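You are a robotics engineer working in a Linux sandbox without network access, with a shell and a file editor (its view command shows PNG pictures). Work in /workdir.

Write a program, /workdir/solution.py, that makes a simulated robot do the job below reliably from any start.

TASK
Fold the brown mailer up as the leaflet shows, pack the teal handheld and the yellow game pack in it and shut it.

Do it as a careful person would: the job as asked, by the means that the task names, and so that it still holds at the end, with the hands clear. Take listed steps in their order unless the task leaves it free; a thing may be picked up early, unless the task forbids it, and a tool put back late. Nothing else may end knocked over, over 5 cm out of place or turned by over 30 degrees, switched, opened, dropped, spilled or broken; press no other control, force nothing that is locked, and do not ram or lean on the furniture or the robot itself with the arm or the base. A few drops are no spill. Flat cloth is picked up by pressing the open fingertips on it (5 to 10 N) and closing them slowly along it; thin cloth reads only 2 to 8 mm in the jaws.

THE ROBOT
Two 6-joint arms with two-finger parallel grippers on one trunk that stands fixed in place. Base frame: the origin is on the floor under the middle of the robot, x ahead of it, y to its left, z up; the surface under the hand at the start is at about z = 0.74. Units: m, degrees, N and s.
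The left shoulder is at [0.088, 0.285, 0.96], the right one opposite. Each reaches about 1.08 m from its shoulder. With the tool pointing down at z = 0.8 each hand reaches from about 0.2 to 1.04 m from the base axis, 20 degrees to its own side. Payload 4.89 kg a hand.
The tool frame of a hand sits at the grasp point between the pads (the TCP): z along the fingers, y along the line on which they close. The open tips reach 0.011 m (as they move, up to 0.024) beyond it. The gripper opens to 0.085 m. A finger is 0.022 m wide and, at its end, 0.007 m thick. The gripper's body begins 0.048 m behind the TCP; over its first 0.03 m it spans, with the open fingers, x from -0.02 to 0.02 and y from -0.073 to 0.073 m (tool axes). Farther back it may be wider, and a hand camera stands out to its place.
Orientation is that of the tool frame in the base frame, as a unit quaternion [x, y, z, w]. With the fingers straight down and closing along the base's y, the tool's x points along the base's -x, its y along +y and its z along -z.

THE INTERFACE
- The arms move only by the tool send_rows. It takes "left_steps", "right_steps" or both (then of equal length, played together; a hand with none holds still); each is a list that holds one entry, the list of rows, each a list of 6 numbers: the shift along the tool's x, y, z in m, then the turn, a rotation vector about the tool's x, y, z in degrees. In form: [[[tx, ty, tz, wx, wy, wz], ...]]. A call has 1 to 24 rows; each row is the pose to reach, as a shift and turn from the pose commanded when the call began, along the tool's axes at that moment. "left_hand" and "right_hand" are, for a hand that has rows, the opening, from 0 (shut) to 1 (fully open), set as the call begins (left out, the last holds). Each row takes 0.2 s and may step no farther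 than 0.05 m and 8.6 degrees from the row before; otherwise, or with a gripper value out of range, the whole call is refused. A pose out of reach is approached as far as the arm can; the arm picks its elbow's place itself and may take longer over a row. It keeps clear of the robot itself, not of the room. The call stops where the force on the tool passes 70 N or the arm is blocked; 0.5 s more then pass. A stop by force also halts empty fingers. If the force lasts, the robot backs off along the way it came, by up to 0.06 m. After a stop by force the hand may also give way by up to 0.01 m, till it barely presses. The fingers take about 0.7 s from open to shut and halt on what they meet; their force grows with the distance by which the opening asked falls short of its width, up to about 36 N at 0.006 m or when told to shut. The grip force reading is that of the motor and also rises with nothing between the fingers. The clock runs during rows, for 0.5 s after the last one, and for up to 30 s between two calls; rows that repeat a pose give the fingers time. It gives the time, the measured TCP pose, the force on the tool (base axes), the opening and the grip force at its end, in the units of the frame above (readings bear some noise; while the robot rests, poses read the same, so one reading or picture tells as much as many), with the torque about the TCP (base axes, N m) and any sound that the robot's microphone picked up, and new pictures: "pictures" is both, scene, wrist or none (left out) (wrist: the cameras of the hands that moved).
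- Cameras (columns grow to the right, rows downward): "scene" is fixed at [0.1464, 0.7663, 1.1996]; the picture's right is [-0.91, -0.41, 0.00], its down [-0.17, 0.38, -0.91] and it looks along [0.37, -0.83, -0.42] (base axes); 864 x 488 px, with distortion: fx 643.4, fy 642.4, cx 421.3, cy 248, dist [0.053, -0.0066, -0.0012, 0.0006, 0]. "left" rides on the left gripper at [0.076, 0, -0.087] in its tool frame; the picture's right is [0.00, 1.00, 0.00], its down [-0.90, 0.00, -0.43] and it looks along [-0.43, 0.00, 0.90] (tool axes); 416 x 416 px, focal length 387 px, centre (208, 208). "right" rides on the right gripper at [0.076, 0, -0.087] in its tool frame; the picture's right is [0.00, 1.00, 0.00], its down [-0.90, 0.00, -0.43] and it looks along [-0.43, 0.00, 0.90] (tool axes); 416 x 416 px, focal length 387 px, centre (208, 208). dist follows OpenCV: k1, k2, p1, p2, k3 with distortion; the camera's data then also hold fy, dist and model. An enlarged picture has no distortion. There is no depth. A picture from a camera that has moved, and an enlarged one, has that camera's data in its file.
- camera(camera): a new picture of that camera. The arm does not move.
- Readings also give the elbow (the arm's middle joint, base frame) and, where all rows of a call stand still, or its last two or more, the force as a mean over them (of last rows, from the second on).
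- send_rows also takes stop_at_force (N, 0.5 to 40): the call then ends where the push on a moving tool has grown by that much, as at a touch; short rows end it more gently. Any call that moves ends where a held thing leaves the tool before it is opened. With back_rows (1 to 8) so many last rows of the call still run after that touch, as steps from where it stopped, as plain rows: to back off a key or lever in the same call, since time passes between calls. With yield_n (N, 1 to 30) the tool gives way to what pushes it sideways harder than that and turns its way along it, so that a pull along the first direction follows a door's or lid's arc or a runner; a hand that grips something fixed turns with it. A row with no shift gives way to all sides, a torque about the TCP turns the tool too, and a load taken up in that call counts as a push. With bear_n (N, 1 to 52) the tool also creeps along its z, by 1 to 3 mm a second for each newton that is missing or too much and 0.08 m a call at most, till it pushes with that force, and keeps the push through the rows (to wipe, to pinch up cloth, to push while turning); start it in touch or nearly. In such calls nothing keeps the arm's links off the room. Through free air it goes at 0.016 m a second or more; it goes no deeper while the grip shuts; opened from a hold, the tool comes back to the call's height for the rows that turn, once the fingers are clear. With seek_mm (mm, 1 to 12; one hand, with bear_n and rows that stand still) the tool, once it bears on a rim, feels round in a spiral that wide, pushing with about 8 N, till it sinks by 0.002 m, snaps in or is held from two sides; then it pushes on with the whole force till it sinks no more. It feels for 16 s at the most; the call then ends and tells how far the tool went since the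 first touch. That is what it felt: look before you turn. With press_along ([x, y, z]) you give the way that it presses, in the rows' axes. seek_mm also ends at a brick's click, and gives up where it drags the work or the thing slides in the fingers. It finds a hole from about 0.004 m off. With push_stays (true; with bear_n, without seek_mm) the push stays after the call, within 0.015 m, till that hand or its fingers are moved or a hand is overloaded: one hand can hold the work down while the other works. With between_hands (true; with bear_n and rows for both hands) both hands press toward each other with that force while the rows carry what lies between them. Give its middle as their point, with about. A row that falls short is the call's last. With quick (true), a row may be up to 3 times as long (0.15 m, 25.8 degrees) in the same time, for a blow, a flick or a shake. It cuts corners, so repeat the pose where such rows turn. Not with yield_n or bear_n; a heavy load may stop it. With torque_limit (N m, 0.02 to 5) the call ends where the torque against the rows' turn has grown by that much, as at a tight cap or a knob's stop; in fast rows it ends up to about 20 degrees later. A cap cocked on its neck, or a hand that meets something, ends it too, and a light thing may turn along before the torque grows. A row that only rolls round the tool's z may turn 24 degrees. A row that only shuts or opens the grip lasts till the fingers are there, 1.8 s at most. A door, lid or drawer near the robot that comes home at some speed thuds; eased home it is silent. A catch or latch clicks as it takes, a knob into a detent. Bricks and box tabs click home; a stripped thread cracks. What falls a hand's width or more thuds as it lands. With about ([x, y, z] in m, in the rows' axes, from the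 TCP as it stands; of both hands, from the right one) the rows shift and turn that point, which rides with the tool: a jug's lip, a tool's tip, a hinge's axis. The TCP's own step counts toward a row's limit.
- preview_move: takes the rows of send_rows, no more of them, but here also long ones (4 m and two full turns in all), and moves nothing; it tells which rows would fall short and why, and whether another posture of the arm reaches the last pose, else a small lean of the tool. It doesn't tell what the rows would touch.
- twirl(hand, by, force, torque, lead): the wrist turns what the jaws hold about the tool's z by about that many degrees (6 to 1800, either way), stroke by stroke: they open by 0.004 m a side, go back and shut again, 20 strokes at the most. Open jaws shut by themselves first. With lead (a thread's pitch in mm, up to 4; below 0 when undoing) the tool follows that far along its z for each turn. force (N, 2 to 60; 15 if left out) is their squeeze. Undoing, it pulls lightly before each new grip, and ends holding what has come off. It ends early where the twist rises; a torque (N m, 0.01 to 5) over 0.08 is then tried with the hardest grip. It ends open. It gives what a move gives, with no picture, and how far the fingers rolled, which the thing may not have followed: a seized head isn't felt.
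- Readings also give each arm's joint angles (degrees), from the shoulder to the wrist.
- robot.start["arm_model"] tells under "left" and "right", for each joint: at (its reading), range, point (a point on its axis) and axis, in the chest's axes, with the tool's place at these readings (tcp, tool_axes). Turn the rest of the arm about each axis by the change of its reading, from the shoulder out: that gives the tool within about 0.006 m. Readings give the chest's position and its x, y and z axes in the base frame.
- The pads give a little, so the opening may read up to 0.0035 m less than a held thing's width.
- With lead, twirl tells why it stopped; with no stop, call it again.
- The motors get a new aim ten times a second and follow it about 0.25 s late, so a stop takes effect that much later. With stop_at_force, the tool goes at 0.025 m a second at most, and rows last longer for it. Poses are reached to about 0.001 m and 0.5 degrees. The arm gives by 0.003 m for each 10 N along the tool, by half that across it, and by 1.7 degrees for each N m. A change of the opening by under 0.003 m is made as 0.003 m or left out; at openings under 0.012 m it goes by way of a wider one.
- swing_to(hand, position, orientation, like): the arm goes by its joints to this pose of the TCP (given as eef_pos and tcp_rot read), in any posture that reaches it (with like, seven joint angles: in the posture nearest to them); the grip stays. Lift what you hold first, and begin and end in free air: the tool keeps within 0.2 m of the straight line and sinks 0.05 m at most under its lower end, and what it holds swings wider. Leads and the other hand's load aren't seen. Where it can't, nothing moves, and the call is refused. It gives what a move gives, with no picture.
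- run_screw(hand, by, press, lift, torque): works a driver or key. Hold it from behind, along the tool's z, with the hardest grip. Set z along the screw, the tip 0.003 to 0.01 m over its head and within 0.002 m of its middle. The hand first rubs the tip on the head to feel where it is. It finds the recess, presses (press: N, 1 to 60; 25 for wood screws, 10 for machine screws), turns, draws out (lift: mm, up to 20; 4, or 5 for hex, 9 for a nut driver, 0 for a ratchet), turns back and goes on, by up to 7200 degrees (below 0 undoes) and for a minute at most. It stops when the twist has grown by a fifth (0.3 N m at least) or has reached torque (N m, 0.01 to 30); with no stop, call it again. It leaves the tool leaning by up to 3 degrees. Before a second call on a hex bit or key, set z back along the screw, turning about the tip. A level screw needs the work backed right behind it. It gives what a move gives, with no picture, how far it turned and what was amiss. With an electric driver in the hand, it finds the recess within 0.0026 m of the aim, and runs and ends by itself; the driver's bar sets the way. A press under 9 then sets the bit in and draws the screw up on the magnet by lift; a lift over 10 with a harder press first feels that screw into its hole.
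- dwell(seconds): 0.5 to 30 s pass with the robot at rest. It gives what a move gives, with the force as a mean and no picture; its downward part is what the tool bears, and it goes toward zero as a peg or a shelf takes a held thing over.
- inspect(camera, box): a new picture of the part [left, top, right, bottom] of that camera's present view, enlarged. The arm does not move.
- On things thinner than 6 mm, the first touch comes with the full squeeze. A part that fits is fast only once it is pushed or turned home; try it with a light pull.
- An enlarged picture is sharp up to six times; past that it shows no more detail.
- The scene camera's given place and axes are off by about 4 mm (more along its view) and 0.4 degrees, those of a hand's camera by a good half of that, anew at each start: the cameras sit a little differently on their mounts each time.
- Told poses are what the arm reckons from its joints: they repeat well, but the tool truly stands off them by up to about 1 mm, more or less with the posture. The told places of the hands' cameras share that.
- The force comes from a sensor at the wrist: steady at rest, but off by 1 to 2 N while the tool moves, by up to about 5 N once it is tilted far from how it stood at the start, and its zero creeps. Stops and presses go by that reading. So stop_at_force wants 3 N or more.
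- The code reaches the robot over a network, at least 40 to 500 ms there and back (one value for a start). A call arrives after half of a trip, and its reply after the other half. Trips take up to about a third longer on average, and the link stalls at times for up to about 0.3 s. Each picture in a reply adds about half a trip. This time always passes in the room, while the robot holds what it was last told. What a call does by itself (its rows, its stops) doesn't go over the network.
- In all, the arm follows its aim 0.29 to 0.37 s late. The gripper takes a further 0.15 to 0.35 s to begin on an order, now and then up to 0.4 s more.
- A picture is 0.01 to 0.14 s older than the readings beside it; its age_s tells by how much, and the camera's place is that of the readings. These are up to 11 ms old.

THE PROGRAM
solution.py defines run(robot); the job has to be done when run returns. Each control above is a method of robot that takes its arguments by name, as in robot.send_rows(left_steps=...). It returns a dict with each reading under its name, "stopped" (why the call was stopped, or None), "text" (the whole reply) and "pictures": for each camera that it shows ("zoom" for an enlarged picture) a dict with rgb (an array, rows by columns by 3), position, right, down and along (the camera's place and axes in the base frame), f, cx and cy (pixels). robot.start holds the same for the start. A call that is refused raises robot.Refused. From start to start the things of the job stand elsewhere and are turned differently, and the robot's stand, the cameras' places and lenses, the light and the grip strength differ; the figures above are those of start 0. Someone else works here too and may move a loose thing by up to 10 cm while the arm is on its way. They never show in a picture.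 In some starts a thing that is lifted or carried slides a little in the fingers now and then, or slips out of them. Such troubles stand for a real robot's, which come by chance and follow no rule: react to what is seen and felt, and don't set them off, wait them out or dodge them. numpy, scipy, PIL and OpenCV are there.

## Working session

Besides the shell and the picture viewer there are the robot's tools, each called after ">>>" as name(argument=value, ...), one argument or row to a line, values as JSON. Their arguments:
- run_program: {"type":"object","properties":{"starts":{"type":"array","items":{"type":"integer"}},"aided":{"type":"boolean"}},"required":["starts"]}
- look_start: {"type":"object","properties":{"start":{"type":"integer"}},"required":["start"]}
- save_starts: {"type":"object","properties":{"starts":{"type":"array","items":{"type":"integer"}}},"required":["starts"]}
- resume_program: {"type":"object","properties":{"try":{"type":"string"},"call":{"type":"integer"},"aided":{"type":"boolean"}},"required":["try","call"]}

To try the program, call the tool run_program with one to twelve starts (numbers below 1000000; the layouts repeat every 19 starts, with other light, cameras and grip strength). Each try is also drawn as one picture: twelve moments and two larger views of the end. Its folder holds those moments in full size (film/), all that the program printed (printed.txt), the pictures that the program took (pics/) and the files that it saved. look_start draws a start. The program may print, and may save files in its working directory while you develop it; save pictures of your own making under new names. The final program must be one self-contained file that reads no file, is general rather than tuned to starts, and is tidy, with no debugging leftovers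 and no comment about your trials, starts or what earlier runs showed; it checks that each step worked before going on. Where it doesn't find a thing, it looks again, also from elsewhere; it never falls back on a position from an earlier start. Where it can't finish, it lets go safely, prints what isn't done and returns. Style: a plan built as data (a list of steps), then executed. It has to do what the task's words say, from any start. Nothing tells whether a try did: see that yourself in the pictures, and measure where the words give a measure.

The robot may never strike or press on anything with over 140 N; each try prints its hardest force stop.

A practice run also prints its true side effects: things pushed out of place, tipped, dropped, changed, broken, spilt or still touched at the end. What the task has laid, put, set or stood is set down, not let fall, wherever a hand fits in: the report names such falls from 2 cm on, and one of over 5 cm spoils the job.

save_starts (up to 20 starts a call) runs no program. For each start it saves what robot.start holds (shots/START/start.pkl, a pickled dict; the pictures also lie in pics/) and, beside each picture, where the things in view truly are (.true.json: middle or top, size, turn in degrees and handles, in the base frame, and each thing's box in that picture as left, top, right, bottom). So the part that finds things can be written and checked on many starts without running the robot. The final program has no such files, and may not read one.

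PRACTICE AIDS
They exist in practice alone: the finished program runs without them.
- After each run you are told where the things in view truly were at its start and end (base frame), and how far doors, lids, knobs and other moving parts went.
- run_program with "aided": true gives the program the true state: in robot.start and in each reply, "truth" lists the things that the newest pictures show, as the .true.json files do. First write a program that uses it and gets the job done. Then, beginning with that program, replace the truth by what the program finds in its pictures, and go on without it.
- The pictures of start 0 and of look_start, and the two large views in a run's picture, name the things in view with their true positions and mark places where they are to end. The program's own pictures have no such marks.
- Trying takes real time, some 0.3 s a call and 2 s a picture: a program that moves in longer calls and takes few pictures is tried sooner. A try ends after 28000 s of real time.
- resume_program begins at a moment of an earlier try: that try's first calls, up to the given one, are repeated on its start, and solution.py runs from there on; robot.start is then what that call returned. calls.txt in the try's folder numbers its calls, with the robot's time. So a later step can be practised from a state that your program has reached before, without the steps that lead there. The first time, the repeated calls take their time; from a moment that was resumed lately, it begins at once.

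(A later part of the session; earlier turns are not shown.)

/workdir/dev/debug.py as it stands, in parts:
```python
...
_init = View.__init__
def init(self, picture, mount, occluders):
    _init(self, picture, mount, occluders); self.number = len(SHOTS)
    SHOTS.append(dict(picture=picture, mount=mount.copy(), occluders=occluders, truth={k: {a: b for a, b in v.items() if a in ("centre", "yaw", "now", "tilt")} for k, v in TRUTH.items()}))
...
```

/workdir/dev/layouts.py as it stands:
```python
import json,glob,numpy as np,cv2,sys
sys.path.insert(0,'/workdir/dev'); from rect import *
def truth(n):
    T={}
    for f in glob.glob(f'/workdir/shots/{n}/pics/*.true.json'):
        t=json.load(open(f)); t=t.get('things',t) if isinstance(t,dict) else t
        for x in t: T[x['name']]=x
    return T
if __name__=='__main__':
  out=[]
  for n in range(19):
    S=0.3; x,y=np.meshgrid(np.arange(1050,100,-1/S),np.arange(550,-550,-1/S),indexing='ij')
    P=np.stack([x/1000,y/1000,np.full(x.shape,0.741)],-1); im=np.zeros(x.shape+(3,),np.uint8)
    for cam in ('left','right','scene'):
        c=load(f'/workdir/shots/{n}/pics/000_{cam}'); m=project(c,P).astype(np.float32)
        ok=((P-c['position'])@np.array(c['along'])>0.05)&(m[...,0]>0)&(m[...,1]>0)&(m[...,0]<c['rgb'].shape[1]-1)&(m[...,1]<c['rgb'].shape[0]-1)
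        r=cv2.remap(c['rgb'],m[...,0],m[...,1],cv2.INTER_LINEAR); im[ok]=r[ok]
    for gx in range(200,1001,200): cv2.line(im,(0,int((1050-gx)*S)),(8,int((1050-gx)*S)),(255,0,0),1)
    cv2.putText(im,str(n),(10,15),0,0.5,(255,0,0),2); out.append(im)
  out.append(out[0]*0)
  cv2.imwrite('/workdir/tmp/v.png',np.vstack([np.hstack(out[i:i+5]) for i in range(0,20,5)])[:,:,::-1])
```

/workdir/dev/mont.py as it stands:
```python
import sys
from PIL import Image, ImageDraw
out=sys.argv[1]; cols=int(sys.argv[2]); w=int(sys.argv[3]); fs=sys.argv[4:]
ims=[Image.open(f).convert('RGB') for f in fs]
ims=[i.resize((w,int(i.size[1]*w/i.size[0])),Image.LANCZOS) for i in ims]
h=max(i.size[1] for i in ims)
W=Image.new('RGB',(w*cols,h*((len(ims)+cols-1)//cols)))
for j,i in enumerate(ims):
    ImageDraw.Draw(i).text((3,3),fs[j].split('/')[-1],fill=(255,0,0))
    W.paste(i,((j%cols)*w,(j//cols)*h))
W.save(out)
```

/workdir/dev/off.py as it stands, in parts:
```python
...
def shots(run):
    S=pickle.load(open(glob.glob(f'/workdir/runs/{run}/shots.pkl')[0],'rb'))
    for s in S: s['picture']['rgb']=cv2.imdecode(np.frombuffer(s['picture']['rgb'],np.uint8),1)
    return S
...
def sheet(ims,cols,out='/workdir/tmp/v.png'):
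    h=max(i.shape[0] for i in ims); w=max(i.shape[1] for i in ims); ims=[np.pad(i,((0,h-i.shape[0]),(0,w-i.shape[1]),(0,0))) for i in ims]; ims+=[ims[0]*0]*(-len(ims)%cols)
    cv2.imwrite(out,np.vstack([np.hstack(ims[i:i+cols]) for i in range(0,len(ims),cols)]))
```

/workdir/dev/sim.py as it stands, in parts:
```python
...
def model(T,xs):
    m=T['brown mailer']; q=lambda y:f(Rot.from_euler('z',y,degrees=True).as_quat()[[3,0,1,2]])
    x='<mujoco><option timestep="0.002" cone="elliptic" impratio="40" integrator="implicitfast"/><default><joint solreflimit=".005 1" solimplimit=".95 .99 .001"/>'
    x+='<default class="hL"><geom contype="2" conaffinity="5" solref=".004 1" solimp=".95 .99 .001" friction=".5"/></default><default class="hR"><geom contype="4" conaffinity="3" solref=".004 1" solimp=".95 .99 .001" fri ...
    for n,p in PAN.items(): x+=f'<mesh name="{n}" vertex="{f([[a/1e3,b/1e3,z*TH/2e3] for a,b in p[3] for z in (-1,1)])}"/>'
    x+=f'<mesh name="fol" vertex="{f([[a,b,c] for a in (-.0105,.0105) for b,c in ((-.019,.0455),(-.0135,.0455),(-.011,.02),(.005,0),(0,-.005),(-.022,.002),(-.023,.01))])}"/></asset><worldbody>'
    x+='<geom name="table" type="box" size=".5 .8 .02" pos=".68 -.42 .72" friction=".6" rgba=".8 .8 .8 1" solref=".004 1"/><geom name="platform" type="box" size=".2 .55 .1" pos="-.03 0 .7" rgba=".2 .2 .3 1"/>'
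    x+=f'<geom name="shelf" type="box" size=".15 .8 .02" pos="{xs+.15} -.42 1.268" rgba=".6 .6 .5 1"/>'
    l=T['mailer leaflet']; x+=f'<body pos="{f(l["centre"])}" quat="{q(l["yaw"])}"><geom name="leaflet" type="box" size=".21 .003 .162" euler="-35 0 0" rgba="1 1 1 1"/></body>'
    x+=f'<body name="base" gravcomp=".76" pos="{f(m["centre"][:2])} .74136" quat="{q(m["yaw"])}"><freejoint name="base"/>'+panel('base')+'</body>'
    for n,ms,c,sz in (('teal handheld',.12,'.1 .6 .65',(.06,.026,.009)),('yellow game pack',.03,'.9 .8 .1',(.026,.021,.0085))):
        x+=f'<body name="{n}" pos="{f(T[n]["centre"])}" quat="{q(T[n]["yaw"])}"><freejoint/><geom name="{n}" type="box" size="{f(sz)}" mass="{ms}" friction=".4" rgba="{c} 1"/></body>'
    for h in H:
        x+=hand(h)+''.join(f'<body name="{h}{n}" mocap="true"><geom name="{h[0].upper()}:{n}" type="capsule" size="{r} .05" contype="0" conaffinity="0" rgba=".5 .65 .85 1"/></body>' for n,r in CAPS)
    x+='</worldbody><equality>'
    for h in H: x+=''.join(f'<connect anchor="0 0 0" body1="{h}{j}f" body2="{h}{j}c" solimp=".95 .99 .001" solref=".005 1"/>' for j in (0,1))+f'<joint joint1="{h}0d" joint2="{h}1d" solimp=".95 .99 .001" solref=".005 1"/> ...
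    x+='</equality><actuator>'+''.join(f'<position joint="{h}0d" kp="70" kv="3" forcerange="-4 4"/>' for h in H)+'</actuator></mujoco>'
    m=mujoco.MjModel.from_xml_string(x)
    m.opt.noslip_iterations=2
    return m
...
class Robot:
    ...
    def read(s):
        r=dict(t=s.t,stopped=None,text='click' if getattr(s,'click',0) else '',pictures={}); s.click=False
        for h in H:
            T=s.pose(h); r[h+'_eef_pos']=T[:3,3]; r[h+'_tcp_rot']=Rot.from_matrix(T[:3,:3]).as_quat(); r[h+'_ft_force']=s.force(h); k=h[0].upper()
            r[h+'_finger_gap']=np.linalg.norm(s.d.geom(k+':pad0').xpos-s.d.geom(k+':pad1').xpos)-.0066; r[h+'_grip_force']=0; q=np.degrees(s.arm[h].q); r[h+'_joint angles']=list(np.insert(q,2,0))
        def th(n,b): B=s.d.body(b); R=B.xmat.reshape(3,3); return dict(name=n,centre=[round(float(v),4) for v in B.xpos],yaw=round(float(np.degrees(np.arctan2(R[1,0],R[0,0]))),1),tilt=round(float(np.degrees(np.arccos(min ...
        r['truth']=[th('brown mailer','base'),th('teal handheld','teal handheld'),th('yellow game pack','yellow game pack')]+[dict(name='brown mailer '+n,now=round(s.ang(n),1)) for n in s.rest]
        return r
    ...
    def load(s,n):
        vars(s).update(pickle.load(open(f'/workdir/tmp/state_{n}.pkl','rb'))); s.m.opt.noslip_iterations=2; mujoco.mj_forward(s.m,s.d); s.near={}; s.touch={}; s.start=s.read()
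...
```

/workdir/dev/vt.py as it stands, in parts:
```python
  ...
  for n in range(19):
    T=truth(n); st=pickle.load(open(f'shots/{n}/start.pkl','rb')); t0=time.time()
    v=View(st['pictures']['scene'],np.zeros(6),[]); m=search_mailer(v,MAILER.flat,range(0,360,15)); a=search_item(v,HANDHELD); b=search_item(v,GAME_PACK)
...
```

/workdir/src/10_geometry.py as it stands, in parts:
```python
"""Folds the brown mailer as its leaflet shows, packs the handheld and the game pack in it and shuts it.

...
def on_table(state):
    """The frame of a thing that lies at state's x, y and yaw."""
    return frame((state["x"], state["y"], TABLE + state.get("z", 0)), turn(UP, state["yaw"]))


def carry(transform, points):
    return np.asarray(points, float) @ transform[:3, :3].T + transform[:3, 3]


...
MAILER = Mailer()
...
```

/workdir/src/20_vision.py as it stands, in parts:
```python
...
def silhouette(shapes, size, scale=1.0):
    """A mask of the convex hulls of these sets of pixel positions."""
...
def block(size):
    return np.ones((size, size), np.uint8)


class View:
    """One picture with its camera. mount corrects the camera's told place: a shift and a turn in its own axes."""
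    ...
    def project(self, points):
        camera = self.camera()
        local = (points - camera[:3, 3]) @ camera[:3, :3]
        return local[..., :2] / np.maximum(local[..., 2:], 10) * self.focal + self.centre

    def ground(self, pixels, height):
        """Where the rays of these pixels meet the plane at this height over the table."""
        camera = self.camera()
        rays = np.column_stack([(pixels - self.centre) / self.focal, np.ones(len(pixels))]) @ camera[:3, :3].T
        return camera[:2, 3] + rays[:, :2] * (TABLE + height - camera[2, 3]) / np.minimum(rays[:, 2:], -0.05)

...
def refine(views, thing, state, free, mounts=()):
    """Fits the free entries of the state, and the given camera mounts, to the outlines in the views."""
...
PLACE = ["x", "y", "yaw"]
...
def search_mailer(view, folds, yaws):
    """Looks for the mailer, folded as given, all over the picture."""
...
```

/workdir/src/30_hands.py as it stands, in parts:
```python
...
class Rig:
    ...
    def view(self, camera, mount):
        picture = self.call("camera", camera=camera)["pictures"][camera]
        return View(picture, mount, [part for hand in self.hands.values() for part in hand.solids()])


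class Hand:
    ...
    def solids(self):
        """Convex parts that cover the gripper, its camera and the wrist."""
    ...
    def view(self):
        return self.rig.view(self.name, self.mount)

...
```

View /workdir/tmp/v.png

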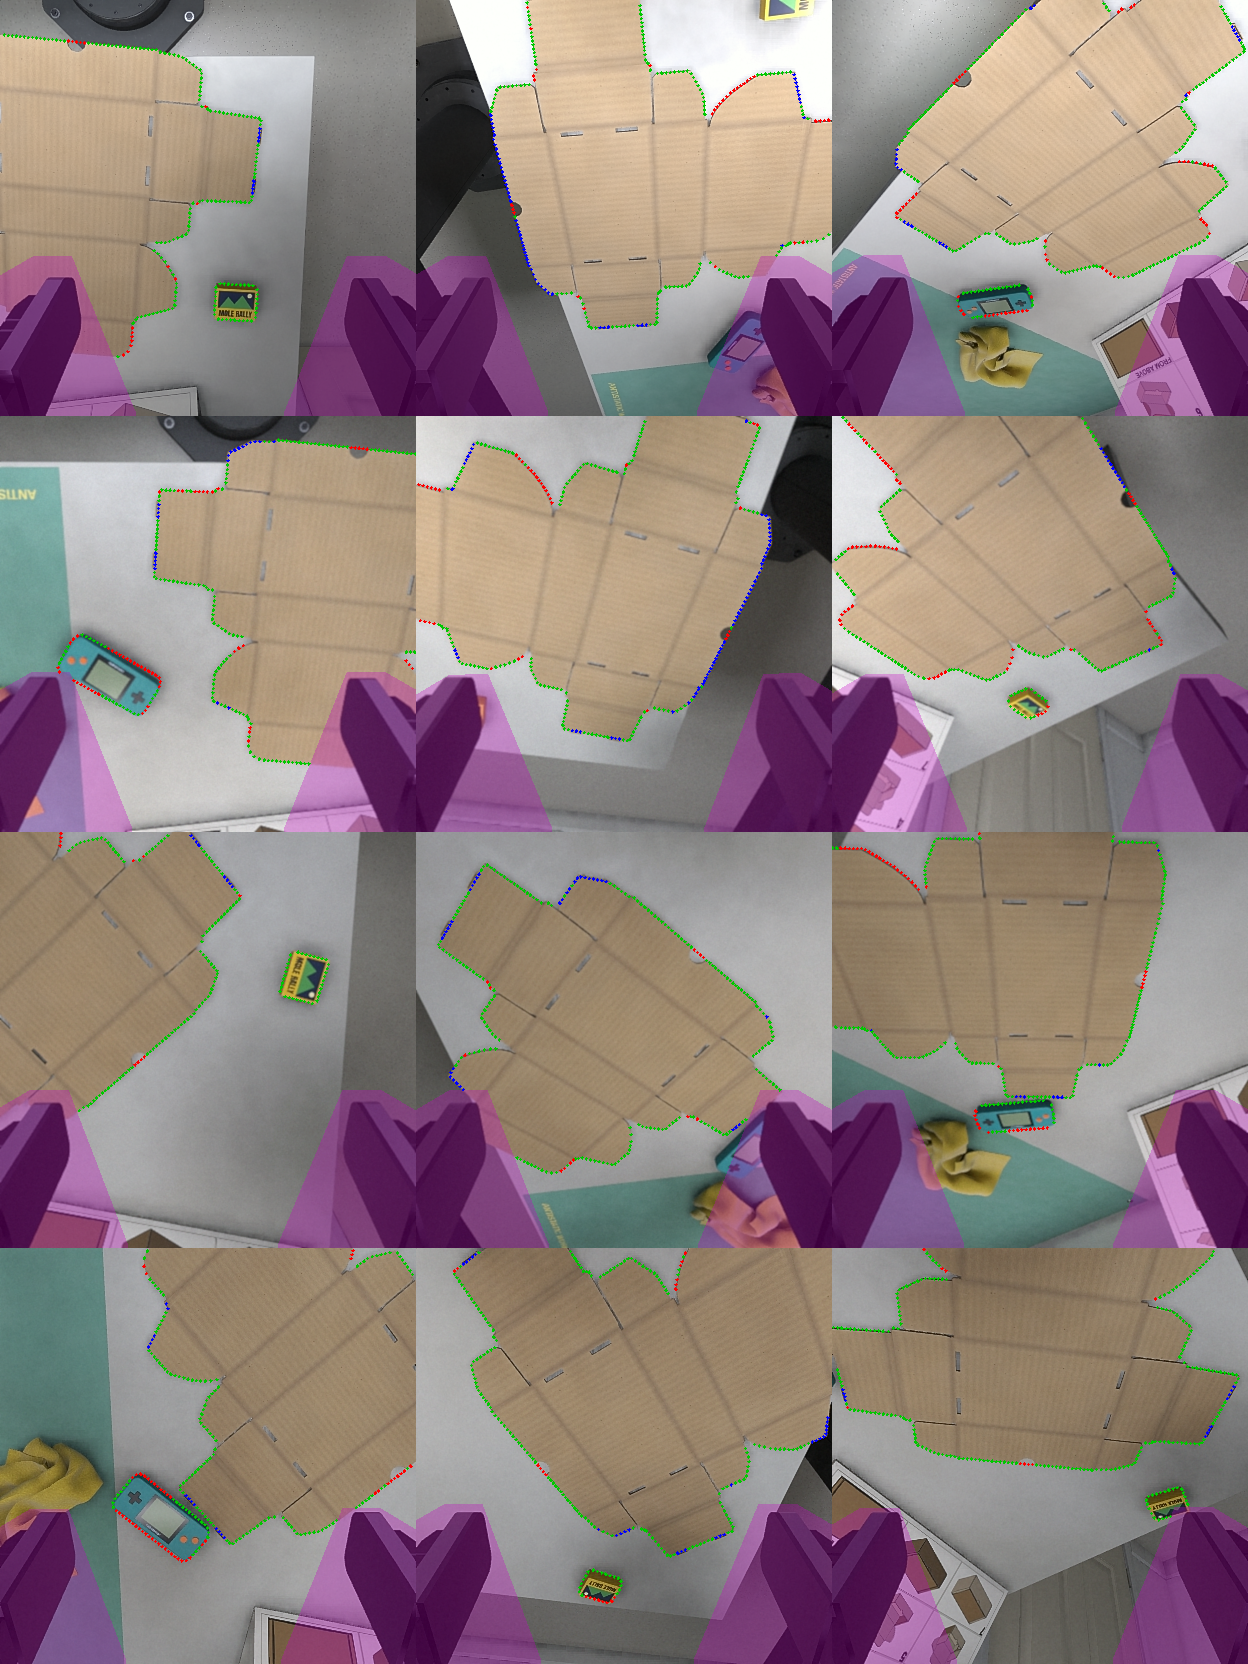

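```bash
cd /workdir && cat > tmp/t.py <<'E'
exec(open('/workdir/dev/off.py').read())
from layouts import truth
def marks(view,things):
    grey=cv2.GaussianBlur(view.rgb.min(2),(0,0),0.7); around=cv2.morphologyEx(grey,cv2.MORPH_CLOSE,block(7))
    own=cv2.dilate(silhouette([view.project(s) for th,st in things if st for s in th.solids(st)],view.size),block(13))
    m=(grey<0.8*around)&(own==0)&(view.hidden==0)
    return view.ground(np.argwhere(m)[:,::-1],0)
def plot(P,T,cols):
    im=np.full((300,330,3),255,np.uint8); f=lambda p:(int((550-p[1])*.3),int((1100-p[0])*.3))
    for p,c in zip(P,cols):
        for q in p[::1]:
            a,b=f(q)
            if 0<=a<330 and 0<=b<300: im[b,a]=c
    m=T['brown mailer']; st={**MAILER.flat,'x':m['centre'][0]*1e3,'y':m['centre'][1]*1e3,'yaw':m['yaw']}
    for s in MAILER.solids(st): cv2.polylines(im,[np.array([f(p) for p in s[:len(s)//2]])],True,(60,120,180))
    l=T.get('mailer leaflet')
    if l:
        F=on_table(dict(x=l['centre'][0]*1e3,y=l['centre'][1]*1e3,yaw=l['yaw'])); cv2.line(im,*[f(p) for p in carry(F,[(-210,-93,0),(210,-93,0)])],(0,200,0))
    return im
ims=[]
for run in ('045_start0','045_start2'):
    S=shots(run); T=S[-1]['truth']; M=[np.zeros(6),np.zeros(6)]
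    sc=View(S[0]['picture'],np.zeros(6),S[0]['occluders']); m=search_mailer(sc,MAILER.flat,range(0,360,15))
    vs=[View(s['picture'],M[i//3],s['occluders']) for i,s in enumerate(S[1:])]
    m=refine(vs+[sc],MAILER,m,PLACE,M+[sc.mount]); print(sc.mount)
    ims.append(plot([marks(v,[(MAILER,m)]) for v in vs],T,[(0,0,255),(0,128,255),(255,0,255),(255,0,0),(255,128,0),(0,0,0)]))
    ims.append(plot([marks(sc,[(MAILER,m)])],T,[(0,0,0)]))
for n in range(1,19):
    if n==2: continue
    T=truth(n); st=pickle.load(open(f'shots/{n}/start.pkl','rb')); v=View(st['pictures']['scene'],np.zeros(6),[]); m=search_mailer(v,MAILER.flat,range(0,360,15))
    ims.append(plot([marks(v,[(MAILER,m)])],T,[(0,0,0)])); cv2.putText(ims[-1],str(n),(5,15),0,.5,(0,0,255))
sheet(ims[:20],5)
E
python3 tmp/t.py
```

```text
[ 1.21  1.21 -1.64  0.14  0.06 -0.07]
[-0.54  2.84  1.55  0.28  0.19  0.21]
```

View /workdir/tmp/v.png

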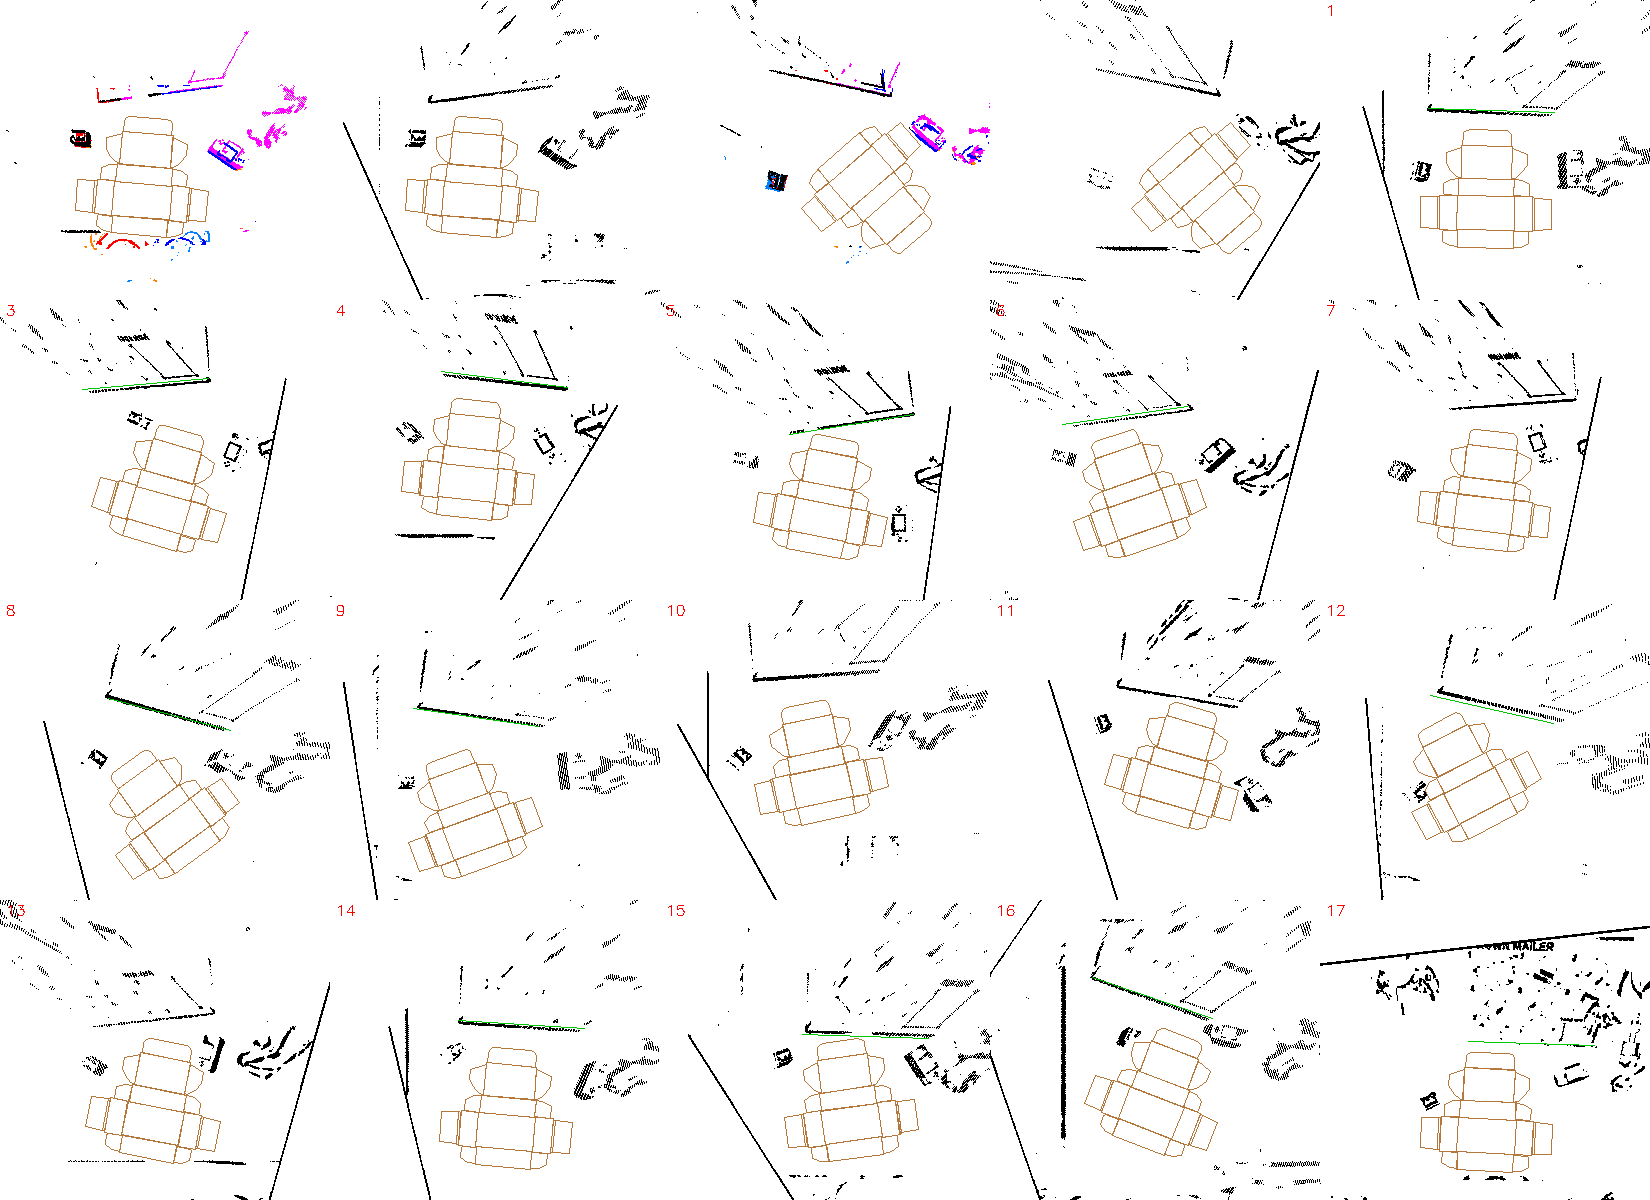

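```bash
cd /workdir && python3 dev/mont.py tmp/v.png 2 760 shots/5/pics/000_scene.png shots/6/pics/000_scene.png shots/17/pics/000_scene.png shots/14/pics/000_scene.png
```

```text
(no output)
```

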